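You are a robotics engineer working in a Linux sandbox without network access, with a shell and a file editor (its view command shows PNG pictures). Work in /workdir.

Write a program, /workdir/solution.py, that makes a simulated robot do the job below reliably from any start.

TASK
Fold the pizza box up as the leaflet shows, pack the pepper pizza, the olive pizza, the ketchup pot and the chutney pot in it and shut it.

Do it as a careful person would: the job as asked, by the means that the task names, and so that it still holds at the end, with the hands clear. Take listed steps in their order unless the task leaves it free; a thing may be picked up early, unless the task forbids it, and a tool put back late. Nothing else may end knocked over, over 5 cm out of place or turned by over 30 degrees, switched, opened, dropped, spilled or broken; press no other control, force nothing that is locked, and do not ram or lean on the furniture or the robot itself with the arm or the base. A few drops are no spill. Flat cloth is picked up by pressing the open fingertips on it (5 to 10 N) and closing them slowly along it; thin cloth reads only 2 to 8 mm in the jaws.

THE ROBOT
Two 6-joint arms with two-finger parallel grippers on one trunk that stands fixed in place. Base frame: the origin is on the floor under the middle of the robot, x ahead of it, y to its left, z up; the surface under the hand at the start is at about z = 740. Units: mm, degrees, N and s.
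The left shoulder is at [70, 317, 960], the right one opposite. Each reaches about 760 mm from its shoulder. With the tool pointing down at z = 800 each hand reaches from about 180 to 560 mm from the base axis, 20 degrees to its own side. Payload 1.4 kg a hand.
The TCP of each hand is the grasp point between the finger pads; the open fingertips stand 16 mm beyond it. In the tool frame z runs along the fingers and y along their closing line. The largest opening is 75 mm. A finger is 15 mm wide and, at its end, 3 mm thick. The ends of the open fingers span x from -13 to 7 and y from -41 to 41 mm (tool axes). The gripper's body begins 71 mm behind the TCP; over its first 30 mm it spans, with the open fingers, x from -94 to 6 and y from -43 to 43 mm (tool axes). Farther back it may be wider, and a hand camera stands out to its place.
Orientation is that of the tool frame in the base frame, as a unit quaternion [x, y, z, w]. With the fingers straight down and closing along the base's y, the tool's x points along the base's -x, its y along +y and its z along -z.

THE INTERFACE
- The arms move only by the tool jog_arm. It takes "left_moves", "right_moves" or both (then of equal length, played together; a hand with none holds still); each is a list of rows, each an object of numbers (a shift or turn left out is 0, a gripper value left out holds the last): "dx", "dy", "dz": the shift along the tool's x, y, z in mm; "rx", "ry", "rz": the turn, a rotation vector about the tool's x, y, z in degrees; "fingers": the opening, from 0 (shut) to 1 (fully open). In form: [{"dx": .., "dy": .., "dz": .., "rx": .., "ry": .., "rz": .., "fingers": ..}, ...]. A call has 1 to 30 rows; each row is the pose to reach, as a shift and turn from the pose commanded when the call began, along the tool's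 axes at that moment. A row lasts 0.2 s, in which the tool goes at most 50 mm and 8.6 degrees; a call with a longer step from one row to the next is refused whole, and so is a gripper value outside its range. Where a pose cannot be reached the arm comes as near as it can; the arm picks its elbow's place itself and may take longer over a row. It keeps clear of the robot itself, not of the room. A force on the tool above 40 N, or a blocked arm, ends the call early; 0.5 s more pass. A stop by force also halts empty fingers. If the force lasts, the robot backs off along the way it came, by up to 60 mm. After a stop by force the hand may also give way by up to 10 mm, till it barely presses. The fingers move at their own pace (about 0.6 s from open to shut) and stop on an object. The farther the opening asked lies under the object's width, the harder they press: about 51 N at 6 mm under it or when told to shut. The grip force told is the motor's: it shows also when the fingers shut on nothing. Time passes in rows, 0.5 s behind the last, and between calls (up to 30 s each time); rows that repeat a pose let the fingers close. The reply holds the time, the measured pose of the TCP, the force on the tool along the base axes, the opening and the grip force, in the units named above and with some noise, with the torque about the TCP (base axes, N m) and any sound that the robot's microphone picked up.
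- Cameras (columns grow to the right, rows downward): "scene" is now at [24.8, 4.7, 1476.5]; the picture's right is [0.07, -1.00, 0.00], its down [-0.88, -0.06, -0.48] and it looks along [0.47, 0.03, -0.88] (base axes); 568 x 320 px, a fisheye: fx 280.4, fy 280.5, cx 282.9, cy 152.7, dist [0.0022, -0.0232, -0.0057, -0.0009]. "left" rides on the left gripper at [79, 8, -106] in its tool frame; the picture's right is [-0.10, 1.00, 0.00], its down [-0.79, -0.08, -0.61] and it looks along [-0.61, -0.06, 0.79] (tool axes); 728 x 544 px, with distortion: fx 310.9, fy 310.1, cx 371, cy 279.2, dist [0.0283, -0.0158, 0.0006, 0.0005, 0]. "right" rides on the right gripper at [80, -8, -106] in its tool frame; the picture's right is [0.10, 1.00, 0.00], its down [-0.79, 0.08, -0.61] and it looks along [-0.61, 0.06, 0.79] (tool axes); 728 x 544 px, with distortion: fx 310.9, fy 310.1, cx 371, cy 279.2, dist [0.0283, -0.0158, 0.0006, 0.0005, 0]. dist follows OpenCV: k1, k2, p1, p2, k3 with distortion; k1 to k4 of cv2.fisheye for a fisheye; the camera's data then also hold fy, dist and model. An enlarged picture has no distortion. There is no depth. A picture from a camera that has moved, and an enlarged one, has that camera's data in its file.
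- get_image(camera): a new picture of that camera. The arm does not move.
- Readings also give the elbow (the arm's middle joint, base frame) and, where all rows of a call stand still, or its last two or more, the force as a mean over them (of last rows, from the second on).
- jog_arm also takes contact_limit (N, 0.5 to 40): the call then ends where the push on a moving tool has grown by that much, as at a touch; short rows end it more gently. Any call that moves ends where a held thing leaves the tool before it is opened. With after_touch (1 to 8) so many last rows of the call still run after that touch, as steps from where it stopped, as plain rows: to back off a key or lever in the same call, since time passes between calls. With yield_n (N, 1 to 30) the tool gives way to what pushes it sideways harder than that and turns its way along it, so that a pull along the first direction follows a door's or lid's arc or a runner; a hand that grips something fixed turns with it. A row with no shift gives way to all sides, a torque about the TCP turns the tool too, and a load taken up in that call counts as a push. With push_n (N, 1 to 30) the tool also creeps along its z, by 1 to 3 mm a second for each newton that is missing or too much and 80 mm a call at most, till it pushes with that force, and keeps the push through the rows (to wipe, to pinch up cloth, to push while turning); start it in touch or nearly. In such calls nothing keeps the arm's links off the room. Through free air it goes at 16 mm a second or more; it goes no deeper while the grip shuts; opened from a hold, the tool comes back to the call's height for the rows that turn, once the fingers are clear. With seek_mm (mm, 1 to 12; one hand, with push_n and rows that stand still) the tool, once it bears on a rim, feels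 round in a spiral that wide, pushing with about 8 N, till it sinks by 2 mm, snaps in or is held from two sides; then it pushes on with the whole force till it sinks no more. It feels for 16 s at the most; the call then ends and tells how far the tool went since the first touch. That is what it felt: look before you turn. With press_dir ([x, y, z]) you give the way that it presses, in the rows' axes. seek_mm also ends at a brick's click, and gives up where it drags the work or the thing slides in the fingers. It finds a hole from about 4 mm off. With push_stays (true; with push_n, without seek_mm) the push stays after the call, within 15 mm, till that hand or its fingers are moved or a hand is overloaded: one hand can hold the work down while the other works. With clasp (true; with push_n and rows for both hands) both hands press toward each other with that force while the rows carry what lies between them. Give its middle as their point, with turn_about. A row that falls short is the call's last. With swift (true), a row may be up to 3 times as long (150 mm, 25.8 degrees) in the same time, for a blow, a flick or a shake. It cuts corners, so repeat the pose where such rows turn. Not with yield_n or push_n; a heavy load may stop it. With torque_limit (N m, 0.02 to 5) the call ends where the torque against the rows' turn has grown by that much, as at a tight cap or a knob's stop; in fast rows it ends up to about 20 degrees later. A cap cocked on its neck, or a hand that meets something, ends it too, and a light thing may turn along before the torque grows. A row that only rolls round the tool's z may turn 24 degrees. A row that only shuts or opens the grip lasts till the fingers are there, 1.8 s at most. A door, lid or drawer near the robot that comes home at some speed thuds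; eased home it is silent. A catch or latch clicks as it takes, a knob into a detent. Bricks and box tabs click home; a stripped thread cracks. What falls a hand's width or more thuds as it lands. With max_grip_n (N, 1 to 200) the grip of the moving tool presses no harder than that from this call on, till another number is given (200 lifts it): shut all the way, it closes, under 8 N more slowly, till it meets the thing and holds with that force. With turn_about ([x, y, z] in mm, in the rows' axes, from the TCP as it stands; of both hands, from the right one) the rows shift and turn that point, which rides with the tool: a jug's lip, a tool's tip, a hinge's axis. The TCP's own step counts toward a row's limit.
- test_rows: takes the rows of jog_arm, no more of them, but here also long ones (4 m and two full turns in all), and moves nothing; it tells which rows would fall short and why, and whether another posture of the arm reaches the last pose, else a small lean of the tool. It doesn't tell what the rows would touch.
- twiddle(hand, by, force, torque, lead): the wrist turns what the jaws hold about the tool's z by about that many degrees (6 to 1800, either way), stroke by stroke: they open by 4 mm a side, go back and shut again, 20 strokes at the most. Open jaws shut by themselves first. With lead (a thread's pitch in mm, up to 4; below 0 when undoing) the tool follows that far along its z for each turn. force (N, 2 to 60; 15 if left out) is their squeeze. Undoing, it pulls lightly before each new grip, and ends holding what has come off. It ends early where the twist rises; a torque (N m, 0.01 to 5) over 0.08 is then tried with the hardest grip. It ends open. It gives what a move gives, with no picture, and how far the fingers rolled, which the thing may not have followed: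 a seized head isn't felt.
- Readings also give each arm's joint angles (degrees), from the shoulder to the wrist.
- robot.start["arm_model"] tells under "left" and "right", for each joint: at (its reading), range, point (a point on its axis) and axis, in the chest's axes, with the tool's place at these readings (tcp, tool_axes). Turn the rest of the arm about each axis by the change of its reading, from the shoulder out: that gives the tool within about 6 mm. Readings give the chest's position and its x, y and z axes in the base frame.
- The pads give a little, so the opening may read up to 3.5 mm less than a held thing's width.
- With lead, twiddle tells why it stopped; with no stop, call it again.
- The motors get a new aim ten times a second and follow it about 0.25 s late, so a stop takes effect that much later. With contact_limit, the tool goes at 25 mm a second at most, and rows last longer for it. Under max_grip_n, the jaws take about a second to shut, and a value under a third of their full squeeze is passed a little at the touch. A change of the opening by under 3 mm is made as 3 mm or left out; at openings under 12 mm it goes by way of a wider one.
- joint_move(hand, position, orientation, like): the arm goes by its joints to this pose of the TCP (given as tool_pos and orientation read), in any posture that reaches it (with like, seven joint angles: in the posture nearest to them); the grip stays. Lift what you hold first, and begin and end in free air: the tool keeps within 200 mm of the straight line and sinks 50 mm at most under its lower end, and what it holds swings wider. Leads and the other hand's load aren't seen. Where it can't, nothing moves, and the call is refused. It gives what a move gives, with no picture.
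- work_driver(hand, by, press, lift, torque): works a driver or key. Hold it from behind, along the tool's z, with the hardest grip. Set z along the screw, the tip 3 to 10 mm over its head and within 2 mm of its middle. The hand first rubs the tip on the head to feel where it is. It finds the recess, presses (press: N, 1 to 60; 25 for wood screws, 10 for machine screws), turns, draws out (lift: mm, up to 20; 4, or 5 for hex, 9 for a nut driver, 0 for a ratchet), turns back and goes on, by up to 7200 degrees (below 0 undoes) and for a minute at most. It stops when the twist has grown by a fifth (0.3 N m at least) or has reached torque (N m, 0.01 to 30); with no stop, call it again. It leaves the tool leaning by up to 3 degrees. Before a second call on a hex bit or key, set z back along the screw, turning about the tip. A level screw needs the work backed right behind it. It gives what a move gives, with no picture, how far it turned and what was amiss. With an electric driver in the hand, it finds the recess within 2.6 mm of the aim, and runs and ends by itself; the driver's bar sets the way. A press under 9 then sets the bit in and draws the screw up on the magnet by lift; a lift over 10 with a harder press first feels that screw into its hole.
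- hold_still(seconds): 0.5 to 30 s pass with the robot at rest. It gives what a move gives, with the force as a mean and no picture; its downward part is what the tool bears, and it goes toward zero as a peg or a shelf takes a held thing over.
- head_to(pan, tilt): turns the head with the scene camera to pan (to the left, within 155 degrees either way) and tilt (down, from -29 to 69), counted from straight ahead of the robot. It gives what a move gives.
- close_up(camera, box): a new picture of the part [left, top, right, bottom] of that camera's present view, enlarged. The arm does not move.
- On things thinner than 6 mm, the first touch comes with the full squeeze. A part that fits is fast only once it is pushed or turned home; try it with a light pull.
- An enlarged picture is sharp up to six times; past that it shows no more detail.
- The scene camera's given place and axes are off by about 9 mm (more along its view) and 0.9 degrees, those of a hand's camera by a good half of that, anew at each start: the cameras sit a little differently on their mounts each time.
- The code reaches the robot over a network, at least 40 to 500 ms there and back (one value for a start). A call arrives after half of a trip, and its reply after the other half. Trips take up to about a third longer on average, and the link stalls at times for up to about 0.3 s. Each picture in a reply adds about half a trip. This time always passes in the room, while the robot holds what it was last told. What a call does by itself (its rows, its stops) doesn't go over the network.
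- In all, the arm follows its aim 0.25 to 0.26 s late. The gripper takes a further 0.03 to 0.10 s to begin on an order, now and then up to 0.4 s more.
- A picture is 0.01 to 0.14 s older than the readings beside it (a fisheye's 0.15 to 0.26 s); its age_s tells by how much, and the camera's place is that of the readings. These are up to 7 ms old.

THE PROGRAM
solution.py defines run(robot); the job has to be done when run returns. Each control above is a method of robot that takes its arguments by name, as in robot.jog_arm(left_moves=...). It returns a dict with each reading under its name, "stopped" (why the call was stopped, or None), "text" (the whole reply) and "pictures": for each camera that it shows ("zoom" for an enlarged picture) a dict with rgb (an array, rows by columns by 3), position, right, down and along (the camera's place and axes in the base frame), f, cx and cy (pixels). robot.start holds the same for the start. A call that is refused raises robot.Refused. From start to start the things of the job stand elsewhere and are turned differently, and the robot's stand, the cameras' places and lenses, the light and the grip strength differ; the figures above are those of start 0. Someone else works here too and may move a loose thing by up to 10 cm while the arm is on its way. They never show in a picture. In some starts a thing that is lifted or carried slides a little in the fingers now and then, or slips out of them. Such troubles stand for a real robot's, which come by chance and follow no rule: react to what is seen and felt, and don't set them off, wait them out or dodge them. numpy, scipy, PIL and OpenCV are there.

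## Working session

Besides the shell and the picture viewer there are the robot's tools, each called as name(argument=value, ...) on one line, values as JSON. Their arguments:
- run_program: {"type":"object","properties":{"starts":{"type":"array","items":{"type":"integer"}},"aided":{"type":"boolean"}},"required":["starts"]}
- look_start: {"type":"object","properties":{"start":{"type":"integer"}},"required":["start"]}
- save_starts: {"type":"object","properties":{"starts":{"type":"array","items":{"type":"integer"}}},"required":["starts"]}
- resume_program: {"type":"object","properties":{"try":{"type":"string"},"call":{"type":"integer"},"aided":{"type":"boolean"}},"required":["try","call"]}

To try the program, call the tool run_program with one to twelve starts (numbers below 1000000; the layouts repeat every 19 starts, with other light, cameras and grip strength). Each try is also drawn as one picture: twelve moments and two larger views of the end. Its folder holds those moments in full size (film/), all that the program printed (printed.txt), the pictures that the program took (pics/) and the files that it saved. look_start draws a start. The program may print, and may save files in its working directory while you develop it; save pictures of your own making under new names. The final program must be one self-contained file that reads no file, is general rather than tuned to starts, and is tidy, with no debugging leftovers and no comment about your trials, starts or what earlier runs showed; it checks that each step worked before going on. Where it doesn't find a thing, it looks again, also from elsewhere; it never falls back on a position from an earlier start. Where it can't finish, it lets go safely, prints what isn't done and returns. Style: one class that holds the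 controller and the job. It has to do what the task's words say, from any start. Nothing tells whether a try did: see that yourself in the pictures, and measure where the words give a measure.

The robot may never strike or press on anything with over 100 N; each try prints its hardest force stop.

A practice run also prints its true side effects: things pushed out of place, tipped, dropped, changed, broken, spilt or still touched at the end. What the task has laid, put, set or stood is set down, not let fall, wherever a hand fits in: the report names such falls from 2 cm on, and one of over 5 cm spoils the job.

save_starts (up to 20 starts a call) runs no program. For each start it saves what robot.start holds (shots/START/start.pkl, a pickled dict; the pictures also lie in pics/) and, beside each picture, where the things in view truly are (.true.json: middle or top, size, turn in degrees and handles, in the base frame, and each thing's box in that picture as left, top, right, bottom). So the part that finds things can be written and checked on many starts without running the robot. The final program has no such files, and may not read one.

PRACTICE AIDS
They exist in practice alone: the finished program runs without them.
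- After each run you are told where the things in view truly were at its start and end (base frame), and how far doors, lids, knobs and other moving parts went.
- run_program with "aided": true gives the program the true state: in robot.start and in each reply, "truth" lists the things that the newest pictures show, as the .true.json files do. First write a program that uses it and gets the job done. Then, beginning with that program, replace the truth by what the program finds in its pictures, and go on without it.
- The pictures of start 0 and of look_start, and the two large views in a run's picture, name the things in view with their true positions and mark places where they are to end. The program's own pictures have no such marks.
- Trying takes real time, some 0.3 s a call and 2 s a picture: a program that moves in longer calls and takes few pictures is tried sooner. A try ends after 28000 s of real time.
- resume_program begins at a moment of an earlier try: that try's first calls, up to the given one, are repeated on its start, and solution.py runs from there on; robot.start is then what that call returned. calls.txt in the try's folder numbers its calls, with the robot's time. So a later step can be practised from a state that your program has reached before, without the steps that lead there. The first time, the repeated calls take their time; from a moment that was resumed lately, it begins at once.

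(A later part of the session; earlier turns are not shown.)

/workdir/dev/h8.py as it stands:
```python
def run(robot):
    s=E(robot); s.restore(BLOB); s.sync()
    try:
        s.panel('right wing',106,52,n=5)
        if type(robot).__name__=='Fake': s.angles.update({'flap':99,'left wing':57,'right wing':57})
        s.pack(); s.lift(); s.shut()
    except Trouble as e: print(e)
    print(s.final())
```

View /workdir/tmp/a.png

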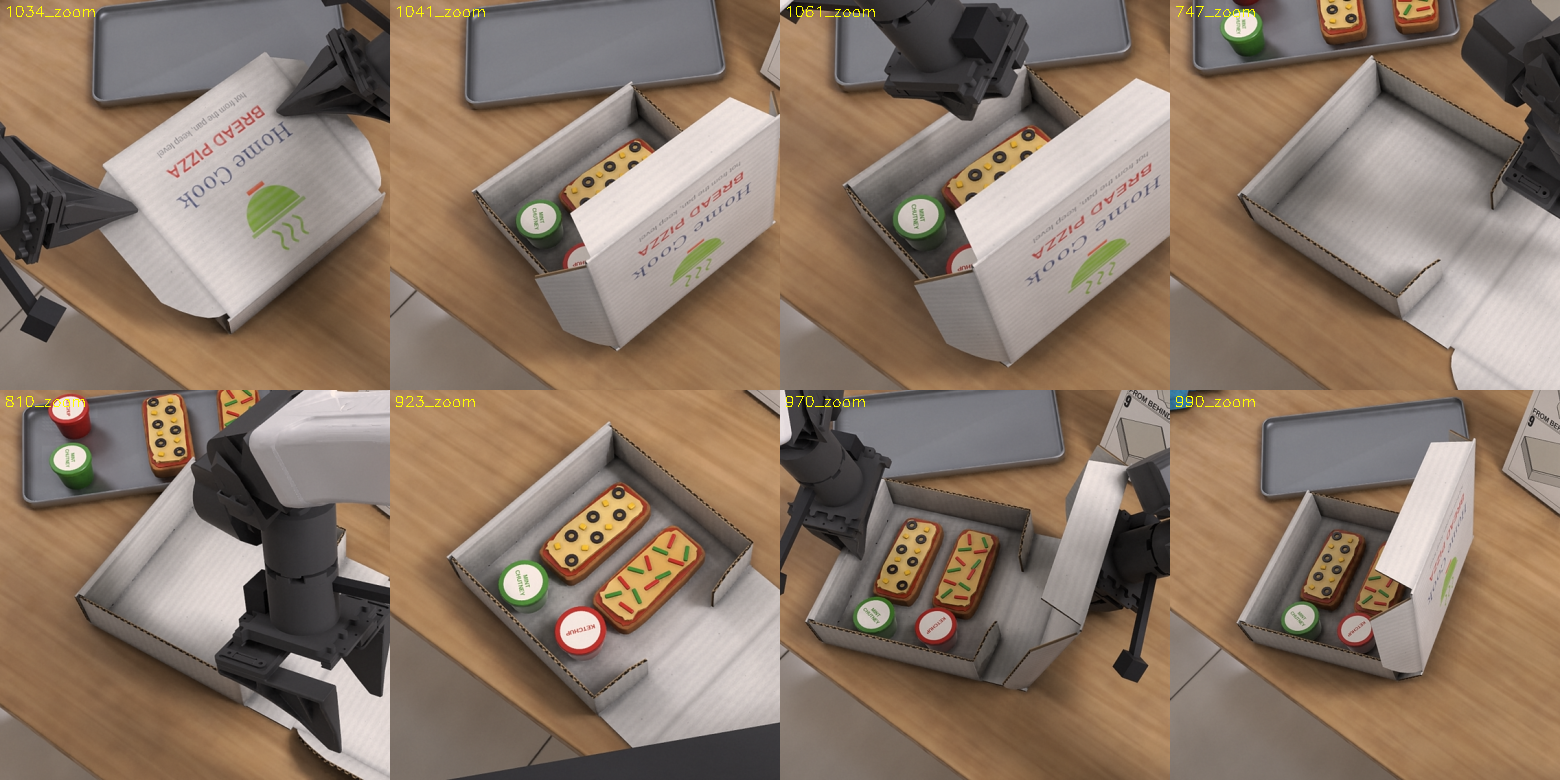

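```bash
cd /workdir && wc -l src/*.py dev/base1.py dev/h8.py && cat src/a_head.py && cat src/i_shut.py
```

```text
  155 src/a_head.py
  324 src/b_arm.py
  163 src/c_see.py
   88 src/d_plan.py
  149 src/e_fold.py
   92 src/f_straddle.py
   80 src/g_slide.py
  165 src/h_pack.py
  175 src/i_shut.py
   44 src/x_dev.py
   86 dev/base1.py
    8 dev/h8.py
 1529 total
"""Folds a pizza box from its flat blank, packs two pizzas and two pots into it and shuts it.

Lengths are mm and angles degrees. The box frame has its origin on the table under the middle of the
base, x toward the box's right side, y toward its lid and z up.
"""
import itertools
import re

import cv2
import numpy as np
from scipy.ndimage import map_coordinates
from scipy.optimize import least_squares
from scipy.spatial.transform import Rotation

HANDS = ('left', 'right')
OTHER = {'left': 'right', 'right': 'left'}
TABLE = 740.0
X, Y, Z = np.eye(3)

# The arms: six joints each, the left one mirrored.
MIRROR = {'left': -1, 'right': 1}
JOINT_MIN = np.array([-148.0, -88, 24, -88, 2, -118])
JOINT_MAX = np.array([173.0, 118, 175, 88, 178, 118])
STIFFNESS = np.array([300.0, 380, 300, 13, 14, 11])  # N m / rad
UPPER_ARM, FOREARM, WRIST, ELBOW_BEND = 264.0, 252.3, 73.8, 13.77
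WRIST_TO_TCP = np.array([44.0, 0, 166.5])
OPEN, TIP = 75.0, 16.0
PARKED = np.array([-75.0, 0, 95, 85, 90, 0])
PLATFORM = np.array([[-120.0, -395, 797], [167, 395, 885]])
# Balls that fill a finger (x, y beyond its pad, z, radius) and the rest of the hand (x, y, z, radius).
FINGER_BALLS = np.array([[0, 3, 0, 4], [-18, 3, 0, 4], [-2, 7, -19, 8], [-36, 7, -19, 8], [-8, 14, -44, 14],
                         [-40, 14, -44, 14], [-72, 14, -44, 14], [-15, 16, -66, 20], [-72, 16, -66, 20.0]])
HAND_BALLS = np.array([[-44, 0, -88, 45], [-44, 0, -125, 38], [-44, 0, -166, 42], [82, 0, -115, 26],
                       [42, 0, -125, 16], [5, 0, -130, 16.0]])
LINK_RADII = np.array([36.0, 40, 42, 38, 38, 40, 48, 52, 45, 45])


def mirrored(outline):
    return [(-x, y) for x, y in outline[::-1]]


def symmetric(half):
    return half + mirrored(half)


# The blank. Each panel: its parent, a point on its crease, the axis it folds about, its outline.
PANELS = {
    'base': (None, None, None, symmetric([(101.6, -96.6), (101.6, 96.6)])),
    'front wall': ('base', (0, -96.6), -X, symmetric([(102.4, -146.6), (102.4, -96.6)])),
    'wall top': ('front wall', (0, -146.6), -X, symmetric([(98, -153.3), (98, -146.6)])),
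    'inner wall': ('wall top', (0, -153.3), -X, symmetric(
        [(37.6, -199.3), (40.7, -202.6), (71.2, -202.6), (73.7, -199.3), (94.9, -199.3), (97.7, -153.3)])),
    'back wall': ('base', (0, 96.6), X, symmetric([(101.5, 96.6), (101.5, 146.7)])),
    'lid': ('back wall', (0, 146.7), X, symmetric([(97.1, 146.7), (97.1, 329.5)])),
    'flap': ('lid', (0, 329.5), X, symmetric([(92, 329.5), (80.3, 371.4)])),
}
SIDES = {'right': 1, 'left': -1}
for _side, _sign in SIDES.items():
    _flip = list if _sign > 0 else mirrored
    PANELS.update({
        f'{_side} side': ('base', (_sign * 101.6, 0), -_sign * Y, _flip(
            [(101.6, -93.1), (151.5, -93.1), (151.5, 93.1), (101.6, 93.1)])),
        f'{_side} front ear': (f'{_side} side', (0, -93.1), -X, _flip(
            [(104.8, -93.1), (104.8, -151.8), (138.3, -151.8), (148.8, -133), (148.8, -93.1)])),
        f'{_side} back ear': (f'{_side} side', (0, 93.1), X, _flip(
            [(105, 93.1), (149.2, 93.1), (149.2, 130), (139.3, 149.5), (105, 149.5)])),
        f'{_side} wing': ('lid', (_sign * 97.1, 0), -_sign * Y, _flip(
            [(97.1, 153), (104.8, 154.2), (112.9, 159.3), (122, 168.8), (131.2, 182), (139.3, 198.3),
             (139.3, 306), (97.1, 322.8)])),
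    })
SLOT = [(37.2, -92), (74.5, -92), (74.5, -87), (37.2, -87)]
CARD = 3.0
# What goes into the box, and where; the tray that it comes on.
PLACES = {'pepper pizza': (-26, 42), 'olive pizza': (-26, -34), 'ketchup pot': (60, 42), 'chutney pot': (60, -34)}
SIZES = {'pizza': (114, 52, 22), 'pot': (46, 46, 32), 'tray': (150, 300, 14)}
FLOOR = 4.0
# What has to lie on the table.
BORNE = np.array([[-85, -96, 0], [85, -96, 0], [-85, 150, 0], [85, 150, 0], [-30, 330, 0], [30, 330, 0.0]])


def vec(*values):
    return np.array(values, float)


def unit(v):
    return v / (np.linalg.norm(v, axis=-1, keepdims=True) + 1e-12)


def turn(vector):
    """Rotation matrices of rotation vectors in degrees."""
    v = np.radians(np.asarray(vector, float))
    return Rotation.from_rotvec(v.reshape(-1, 3)).as_matrix().reshape(v.shape + (3,))


def turn_vector(matrix):
    return np.degrees(Rotation.from_matrix(matrix.reshape(-1, 3, 3)).as_rotvec()).reshape(matrix.shape[:-1])


def about(axis, angle):
    """Rotation matrices about the axis number 0, 1 or 2."""
    a = np.radians(angle)
    m = np.zeros(np.shape(a) + (3, 3))
    i, j = (axis + 1) % 3, (axis + 2) % 3
    m[..., axis, axis] = 1
    m[..., i, i] = m[..., j, j] = np.cos(a)
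    m[..., j, i] = np.sin(a)
    m[..., i, j] = -m[..., j, i]
    return m


def apply(matrix, v):
    return (matrix @ np.asarray(v, float)[..., None])[..., 0]


def cos_sin(angle):
    return np.cos(np.radians(angle)), np.sin(np.radians(angle))


def inside(outline, points):
    a = np.asarray(outline, float)
    b = np.roll(a, -1, 0)
    x, y = points[..., :1], points[..., 1:2]
    crossing = a[:, 0] + (y - a[:, 1]) * (b[:, 0] - a[:, 0]) / (b[:, 1] - a[:, 1] + 1e-12)
    return (((a[:, 1] > y) != (b[:, 1] > y)) & (x < crossing)).sum(-1) % 2 == 1


def box_distance(points, low, high):
    """Signed distance from an upright box."""
    d = np.maximum(low - points, points - high)
    return np.linalg.norm(np.maximum(d, 0), axis=-1) + np.minimum(d.max(-1), 0)


class Trouble(Exception):
    """A step did not work out."""


class PizzaBoxJob:
    """The controller of both arms and the job."""

    def __init__(self, robot):
        self.robot = robot
        self.reading = robot.start
        self.aim = {hand: self.read_pose(hand) for hand in HANDS}
        self.heard = ''
        self.adrift = {hand: True for hand in HANDS}
        self.opening = {hand: OPEN for hand in HANDS}
        self.offsets = {hand: np.zeros(6) for hand in HANDS}
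        self.trim = {hand: np.zeros(6) for hand in HANDS}
        self.mounts = {camera: np.zeros(6) for camera in HANDS + ('scene',)}
        self.random = np.random.default_rng(0)
        self.box = None
        self.angles = {name: 0.0 for name in PANELS if name != 'base'}
        self.obstacles = {}
        self.things = {}
        self.rim = self.rim_points()

    # ---------------------------------------------------------------- shutting

    def lid_pose(self, way, wall, lid, reach):
        """The place of the shut fingertips and the tool's axes that push the lid so far from its crease."""
        swing = wall + lid
        back = np.interp(swing, [0, 60, 100, 130], [way['back'], 46, 46, 38])
        axes = self.tool_axes(-Y, back, way['lean'], way['flip'])
        on_face, corner = (self.on_panel('lid', (way['x'], 146.7 + s, -2), back_wall=wall, lid=lid) for s in (reach, 184))
        if swing < 62:
            return corner + (184 - reach) * self.tool_axes(-Y, back - 14)[:, 2], axes
        return on_face, axes

    def shut_options(self):
        """Ways to lift the lid by its far edge, to push the back wall upright and the lid down."""
        path = [(0, 0, 184), (5, 35, 160), (6, 72, 125), (0, 78, 3), (90, 40, 3)]
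        options = []
        for x, lean, flip, back in itertools.product((-30, 0, 30), range(-36, 37, 12), (1, -1), (44, 34, 24)):
            way = dict(x=x, lean=lean, flip=flip, back=back)
            places, axes = zip(*[self.lid_pose(way, *stage) for stage in path])
            options.append(self.option(np.array([axes[0], *axes]), [places[0] + vec(0, 15, 70), *places], 0,
                                       cost=(lean / 45) ** 2 + abs(x) / 100 + (44 - back) / 30, foot=places[0], **way))
        return options

    def wall_options(self):
        """Ways to hold the front wall."""
        return [self.option(self.tool_axes(Y, 0, lean, flip), [(x, -93.2, 95), (x, -93.2, 20)], 34, cost=(lean / 45) ** 2 + abs(x) / 100,
                            spot=vec(x, -93.2, 20), lean=lean, flip=flip)
                for x, lean, flip in itertools.product((-30, 0, 30), range(-36, 37, 12), (1, -1))]

    def hold_wall(self, hold):
        hand, place = hold['hand'], hold['spot']
        self.travel(hand, self.stroke(hold, place + 75 * Z))
        self.settle(hand, self.stroke(hold, place + 44 * Z))
        self.settle(hand, self.stroke(hold, place), 10)
        self.move({hand: [self.stroke(hold, place, opening=0)]}, rest=5, max_grip_n=60)
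        self.st('wall held', hand)

    def brace(self, hold, place, force):
        return self.stroke(hold, place, force * Y, 0, self.tool_axes(Y, -force / 3, hold['lean'], hold['flip']))

    def raise_lid(self, way, hold):
        hand = way['hand']

        def push(wall, lid, reach, shift=(0, 0, 0), force=(0, 0, 0)):
            place, axes = self.lid_pose(way, wall, lid, reach)
            return self.stroke(way, place + shift, force, axes=axes)

        def go(tag, start, end, count=6, step=12, **more):
            self.move({hand: [push(*stage, **more) for stage in np.linspace(start, end, count)[1:]]}, step)
            self.show(tag, hand)

        self.travel(hand, push(0, 0, 184, (0, 15, 70)))
        self.settle(hand, push(0, 0, 184, (0, 14, 14)))
        held = self.felt(hold)
        self.move({hand: [push(0, 0, 184, (0, 10, 2)), push(0, 0, 184, (0, 7, -3))]}, 4)
        self.show('table', hand)
        self.move({hand: [push(0, 0, 184, (0, 0, -1), (0, -force, -3)) for force in (0, 3, 6, 9)],
                   hold['hand']: [self.brace(hold, held, force) for force in (0, 2, 4, 6)]}, 4)
        self.show('corner', hand)
        go('4', (0, 0, 182), (1, 3, 181), 4, 4, force=(0, -7, 0))
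        self.move({hold['hand']: [self.brace(hold, held, 3)], hand: [push(*stage, force=(0, -3, 1)) for stage in np.linspace((1, 3, 181), (4, 12, 170), 5)]}, 8)
        self.show('16', hand)
        if self.tang()['lid'] < 3 and type(self.robot).__name__ != 'Fake': raise Trouble('missed the lid')
        go('40', (4, 12, 170), (5, 35, 160))
        go('60', (5, 35, 160), (6, 54, 145))
        go('75', (6, 56, 145), (5, 70, 110))
        go('low', (5, 70, 110), (0, 72, 30), 4)
        self.settle(hand, push(0, 78, 3, (0, 9, 5)), 8)
        self.move({hand: [push(0, 78, 3, (0, 7, -3)), push(0, 78, 3, (0, -1, -3))]}, 4)
        self.show('crease', hand)
        self.snap((0, 90, 60), 70)
        self.save('crease')
        self.push_wall(way, hold, held)

    def push_wall(self, way, hold, held):
        hand = way['hand']
        shift = (self.felt(way) - self.lid_pose(way, 0, 78, 2)[0]) * [0, 1, 0]

        def push(wall, inward, lift):
            c, s = cos_sin(wall)
            place = vec(way['x'], 96.6 + 53.5 * c + 1.5 * s, 1.5 + (53.5 - 4 * s) * s)
            return self.stroke(way, place + shift, vec(0, -inward * c - lift * s, lift * c - inward * s), axes=self.lid_pose(way, wall, 40, 0)[1])

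        self.move({hand: [push(0, force, 0) for force in (4, 8, 11)], hold['hand']: [self.brace(hold, held, force) for force in (4, 8, 11)]}, 5)
        self.show('pushed', hand)
        for part in np.array_split(np.linspace(0, 54, 18), 3):
            self.move({hand: [push(wall, 11 - wall / 14, min(2 + wall / 3, 6)) for wall in part]}, 5)
            self.show(f'wall {part[-1]:.0f}', hand)
        self.move({hand: [push(wall, 7 - (wall - 54) / 9, 6) for wall in np.linspace(57, 88, 10)]}, 5)
        self.show('wall 90', hand)
        self.call('hold_still', seconds=10)
        self.move({hand: [push(wall, 0, 0) for wall in (75, 60, 45)] + [self.stroke(way, vec(way['x'], 200, 40) + shift, axes=self.lid_pose(way, 45, 0, 0)[1])],
                   hold['hand']: [self.stroke(hold, held, opening=0)]}, 8)
        self.move({hold['hand']: [self.stroke(hold, held + height * Z) for height in (0, 0, 0, 75)]}, 10, max_grip_n=200)
        self.show('off', hand)

    def wing_spot(self, side, wall, lid, wing, reach):
        """Where a fingertip lies that pushes a wing in."""
        point = SIDES[side] * 127, 146.7 + reach, -3
        return self.on_panel(side + ' wing', point, back_wall=wall, lid=lid, **{side + '_wing': wing})

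    def clasp_options(self, side):
        """Ways to push a wing in with the shut fingers and to lead the lid down by it."""
        sign, wing, balls, options = SIDES[side], side + ' wing', self.hand_balls(0), []
        stages = [(self.angles['back wall'], self.angles['lid'], self.angles[wing]), (60, 40, 95), (87, 60, 95)]
        for reach, tilt, toward, roll in itertools.product((100, 130), (24, 38, 52), (-50, -25, 0, 25, 50), range(0, 360, 45)):
            axes = about(2, toward) @ about(1, sign * tilt) @ about(2, roll) @ np.diag([-1.0, 1, -1])
            places = [self.wing_spot(side, *stage, reach) for stage in stages]
            room = min((self.card_distance(place + sign * 8 * X + (balls[:, :3] - TIP * Z) @ axes.T, {**self.angles, 'back wall': wall, 'lid': lid, wing: angle})
                        - balls[:, 3])[balls[:, 2] < -10].min() for place, (wall, lid, angle) in zip(places, stages))
            if room > 7:
                cost = self.tightness(room, 5, 16) / 3 + (toward / 80) ** 2 + (130 - reach) / 100
                options.append(self.option(axes, [places[0] + sign * 35 * X, *places], 0, cost=cost, side=side, reach=reach, info=(tilt, toward, roll)))
        return options

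    def clasp_lid(self, *ways):
        """Pushes both wings in, and swings the lid by them till they are inside the sides."""
        wall, lid = self.angles['back wall'], self.angles['lid']

        def push(way, wall, lid, share, away=0.0):
            side, rest = way['side'], self.angles[way['side'] + ' wing']
            place = self.wing_spot(side, wall, lid, rest + share * (self.WING - rest), way['reach'])
            return self.stroke(way, place + SIDES[side] * away * X, -SIDES[side] * share * self.CLASP * X)

        def go(tag, stages, step):
            self.move({way['hand']: [push(way, *stage) for stage in stages] for way in ways}, step)
            self.show(tag, ways[0]['hand']); self.st('   ', ways[1]['hand'])

        for way in ways:
            self.travel(way['hand'], push(way, wall, lid, 0, 35))
            self.settle(way['hand'], push(way, wall, lid, 0, 12))
        self.snap((0, 100, 130), 75)
        self.save('beside')
        go('half', np.linspace((wall, lid, 0), (wall, lid, 0.5), 5), 12)
        go('clasp', np.linspace((wall, lid, 0.6), (wall, lid, 1), 5), 12)
        self.snap((0, 100, 130), 75)
        go('110', np.linspace((wall, lid, 1), (66, 44, 1), 8)[1:], 25)
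        go('125', np.linspace((66, 44, 1), (76, 50, 1), 6)[1:], 25)
        self.snap((0, 40, 100), 65)
        go('135', np.linspace((76, 50, 1), (82, 54, 1), 5)[1:], 25)
        go('147', np.linspace((82, 54, 1), (87, 60, 1), 5)[1:], 25)
        self.snap((0, 0, 80), 62)
        self.save('swung')
        go('free', [(87, 60, 0.6), (87, 60, 0.3), (87, 60, 0), (87, 60, 0, 20)], 25)

    def top_options(self):
        """Ways to press the lid down."""
        options = []
        places = [self.on_panel('lid', (0, 146.7 + 140, -1), back_wall=wall, lid=lid) for wall, lid in ((self.angles['back wall'], self.angles['lid']), (90, 90))]
        for (tilt, toward), roll in itertools.product([(0, 0)] + list(itertools.product((20, 36), range(0, 360, 45))), range(0, 360, 60)):
            axes = turn(tilt * vec(*cos_sin(toward), 0)) @ about(2, roll) @ np.diag([-1.0, 1, -1])
            options.append(self.option(axes, [places[0] + 30 * Z, *places], 0, cost=(tilt / 50) ** 2))
        balls = self.hand_balls(0)
        return [o for o in options if (self.card_distance(o['tcp'][1] + balls[:, :3] @ o['axes'][0].T, self.angles) - balls[:, 3])[balls[:, 2] < -10].min() > 3]

    def press_lid(self, way):
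        hand, wall, lid = way['hand'], self.angles['back wall'], self.angles['lid']

        def push(wall, lid, force, height=0.0):
            return self.stroke(way, self.on_panel('lid', (0, 146.7 + 140, -1), back_wall=wall, lid=lid) + height * Z, -force * Z)

        self.travel(hand, push(wall, lid, 0, 30))
        self.settle(hand, push(wall, lid, 0, 15))
        stages = np.linspace((wall, lid, 0), (90, 90, 6), 5)
        for start, end in zip(stages, stages[1:]):
            self.move({hand: [push(*stage) for stage in np.linspace(start, end, 4)[1:]]}, 6)
            self.show(f'down {end}', hand)
        self.move({hand: [push(90, 91, 10)]}, 5, rest=3)
        self.show('home', hand)
        self.move({hand: [push(90, 90, 0, 50)]}, 8, rest=3)
        self.show('let go', hand)
        self.snap((0, 0, 50), 55)
        self.call('hold_still', seconds=30)
        self.show('later', hand)
```

```bash
cd /workdir && cat dev/base1.py dev/h8.py mk.sh
```

```text
LEAF={340:(530,-304,-144),327:(541,-304,-142)}
class E(Dev):
    FIRM=19; WING=100; CLASP=8; TILT=38; SQUEEZE=12; PRESS=31
    table_edge=(vec(.707,-.707),115.)
    def sync(s):
        if type(s.robot).__name__=='Fake' and s.box is not None and s.calls>40 and s.things: return
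        s.box=s.tbox(); s.box[2]%=360; s.angles.update(s.tang()); s.obstacles.pop('tray',0)
        for n in PLACES: s.things[n]=vec(*s.T[n]['centre'][:2],s.T[n]['yaw'])
        if 'tray' not in s.things: s.things['tray']=s.absolute(vec(0,-18,-2),s.things['olive pizza'])
        if 'serving tray' in s.T: s.things['tray']=vec(*s.T['serving tray']['centre'][:2],s.T['serving tray']['yaw'])
    def begin(s):
        s.sync(); x,y,yaw=LEAF[int(s.box[0])]
        s.obstacles['leaflet']=(vec(x,y,TABLE),yaw,vec(-210,-96.5,0),vec(210,96.5,265),36)
        s.park('left','right'); s.call('head_to',pan=-10,tilt=62)
        for h in('right','left'):
            fits,tips=s.calibrate_hand(h); s.log(h,len(fits),s.offsets[h],s.mounts[h],tips is not None,'res',np.abs(s.hand_errors(fits,tips,s.offsets[h],s.mounts[h],s.box))[12:].max()); s.park(h)
    def ready(s,works,holds,shapes=()):
        t=time.process_time()
        r=s.choose(works,holds,s.box[None],np.zeros(1))
        if r[0]>1.5:
            b,f=s.placements(*shapes); r=s.choose(works,holds,b,f); s.log('placements',len(b),r[:2],'cpu',round(time.process_time()-t,1))
            if len(r)>1 and abs(r[1]-s.box).max()>1:
                s.shift_box(r[1])
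                r=s.choose(works,holds,s.box[None],np.zeros(1))
        if len(r)==1: raise Trouble('no plan')
        c,_,w,h=r; s.log('plan',round(c,2),w['hand'],{k:w[k] for k in('flip','lean','x','most','askew','top') if k in w},'x',w['axes'][0][:,0],'z',w['axes'][0][:,2],'hold',h and (h['spot'],h['axes'][0][:,2]),'cpu',round(time.process_time()-t,1))
        if h: s.park(w['hand']); s.travel(h['hand'],s.stroke(h,h['spot']+55*Z)); s.press(h)
        else: s.park(OTHER[w['hand']])
        s.travel(w['hand'],s.stroke(w,w['tcp'][0]+w['axes'][0]@vec(0,w['finger']*w['opening']/2,TIP)))
        return w,h
    def shift_box(s,goal):
        for i in range(3):
            done=s.slide(goal); s.call('get_image',camera='scene'); want=s.box; s.sync(); s.log('slid to',want,s.box)
            if done: break
    def ear(s,name,n=3):
        for i in range(n):
            s.sync()
            if s.angles[name]>72: break
            w,h=s.ready(s.ear_options(name),s.hold_options([(x,y,0) for x in(-55,0,55) for y in(-55,0,60)],s.angles))
            s.fold_ear(w,name); s.let_up(h); s.snap()
            if type(s.robot).__name__=='Fake': s.angles[name]=.6*w['most']
        s.save(name.replace(' ','_'))
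    def front(s):
        s.sync()
        w,h=s.ready(s.front_options(),s.hold_options([(x,y,0) for x in(-55,0,55) for y in(20,45,70)],s.angles))
        if s.angles['front wall']<15: s.lift_front(w); s.snap(); s.sync(); s.save('lifted')
        s.lock_front(w); s.let_up(h); s.snap(); s.save('front')
    def bent(s,name): return s.angles[name]+(s.angles['wall top'] if name=='inner wall' else 0)
    def solo(s,works): return s.ready(works,None)[0]
    def panel(s,name,goal,enough,n=4,dwell=0):
        s.call('get_image',camera='scene'); s.sync(); w=s.solo(s.straddle_options(name))
        for i in range(n):
            s.sync()
            if s.bent(name)>=enough: break
            try: s.straddle(w,s.bent(name),goal+(6 if s.bent(name)>enough-12 else 0),dwell)
            except Trouble as e:
                s.log('TROUBLE',e); s.move({w['hand']:[s.stroke(w,s.felt(w)+10*Z)]})
        s.move({w['hand']:[s.stroke(w,s.felt(w)+60*Z,axes=w['axes'][2])]})
        s.snap(); s.save(name.replace(' ','_')); s.sync()
        if s.bent(name)<enough-8 and type(s.robot).__name__!='Fake': raise Trouble(name)
    def look(s): s.call('get_image',camera='scene'); s.sync()
    def pack(s):
        s.look(); c,box,tray,way=s.plan_packing(list(PLACES)); home=s.things['tray']; s.log('plan',c,box,tray,home,way['hand'])
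        if abs(box-s.box).max()>1: s.shift_box(box)
        if abs(tray-home).max()>1: s.log(s.draw_tray(way,tray)); s.park(*HANDS); s.look()
        for n in PLACES:
            c,w,goal=s.plan_carry(n); s.log('plan',n,c,w['hand'],w['lean'],s.relative(goal,s.box))
            s.log(s.carry(n,w,goal)); s.park(*HANDS); s.look(); s.log(s.relative(s.things[n],s.box),s.T[n]['tilt'])
        if abs(tray-home).max()>1: s.log(s.draw_tray(way,home)); s.park(*HANDS); s.look()
        s.snap(); s.save('packed')
    def both(s,o,c,sh,hands=HANDS):
        b,f=s.placements(*sh); r=s.choose(o,c,b,f,hands); s.log('plan',r[:2],len(o),c and len(c))
        if abs(r[1]-s.box).max()>1: s.shift_box(r[1])
        r=s.choose(o,c,s.box[None],np.zeros(1),hands); s.log('plan',r[:2],[{k:w[k] for k in('hand','x','lean','flip','back','reach','info') if k in w} for w in r[2:] if w])
        return r[2:]
    def lift(s):
        s.look(); w,h=s.both(s.shut_options(),s.wall_options(),[{**s.angles,'lid':a} for a in(15,30,50,75)])
        s.park(w['hand']); s.hold_wall(h); s.raise_lid(w,h); s.look()
        if type(s.robot).__name__=='Fake': s.angles.update({'back wall':47,'lid':33})
        s.park(*HANDS); s.snap((0,60,60),75); s.save('raised'); s.sync()
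        if s.angles['back wall']<30: raise Trouble('wall')
    def shut(s):
        s.look(); s.clasp_lid(*s.both(s.clasp_options('right'),s.clasp_options('left'),[])); s.look()
        if type(s.robot).__name__=='Fake': s.angles.update({'back wall':85,'lid':58})
        s.save('tucked'); s.park(*HANDS); s.snap((0,0,60),62); s.look()
        r=s.choose(s.top_options(),None,s.box[None],np.zeros(1)); s.press_lid(r[2])
def run(robot):
    s=E(robot); s.restore(BLOB); s.sync()
    try:
        s.panel('right wing',106,52,n=5)
        if type(robot).__name__=='Fake': s.angles.update({'flap':99,'left wing':57,'right wing':57})
        s.pack(); s.lift(); s.shut()
    except Trouble as e: print(e)
    print(s.final())
#!/bin/bash
# mk.sh experiment.py [state.pkl] : builds a development solution.py
cd /workdir; cat src/[a-w]_*.py src/x_dev.py dev/base1.py > solution.py
if [ -n "$2" ]; then python -c "
import base64,zlib,sys; print('BLOB=%r'%base64.b64encode(zlib.compress(open('$2','rb').read())).decode())" >> solution.py; else echo "BLOB=None" >> solution.py; fi
cat $1 >> solution.py; python -m py_compile solution.py
```

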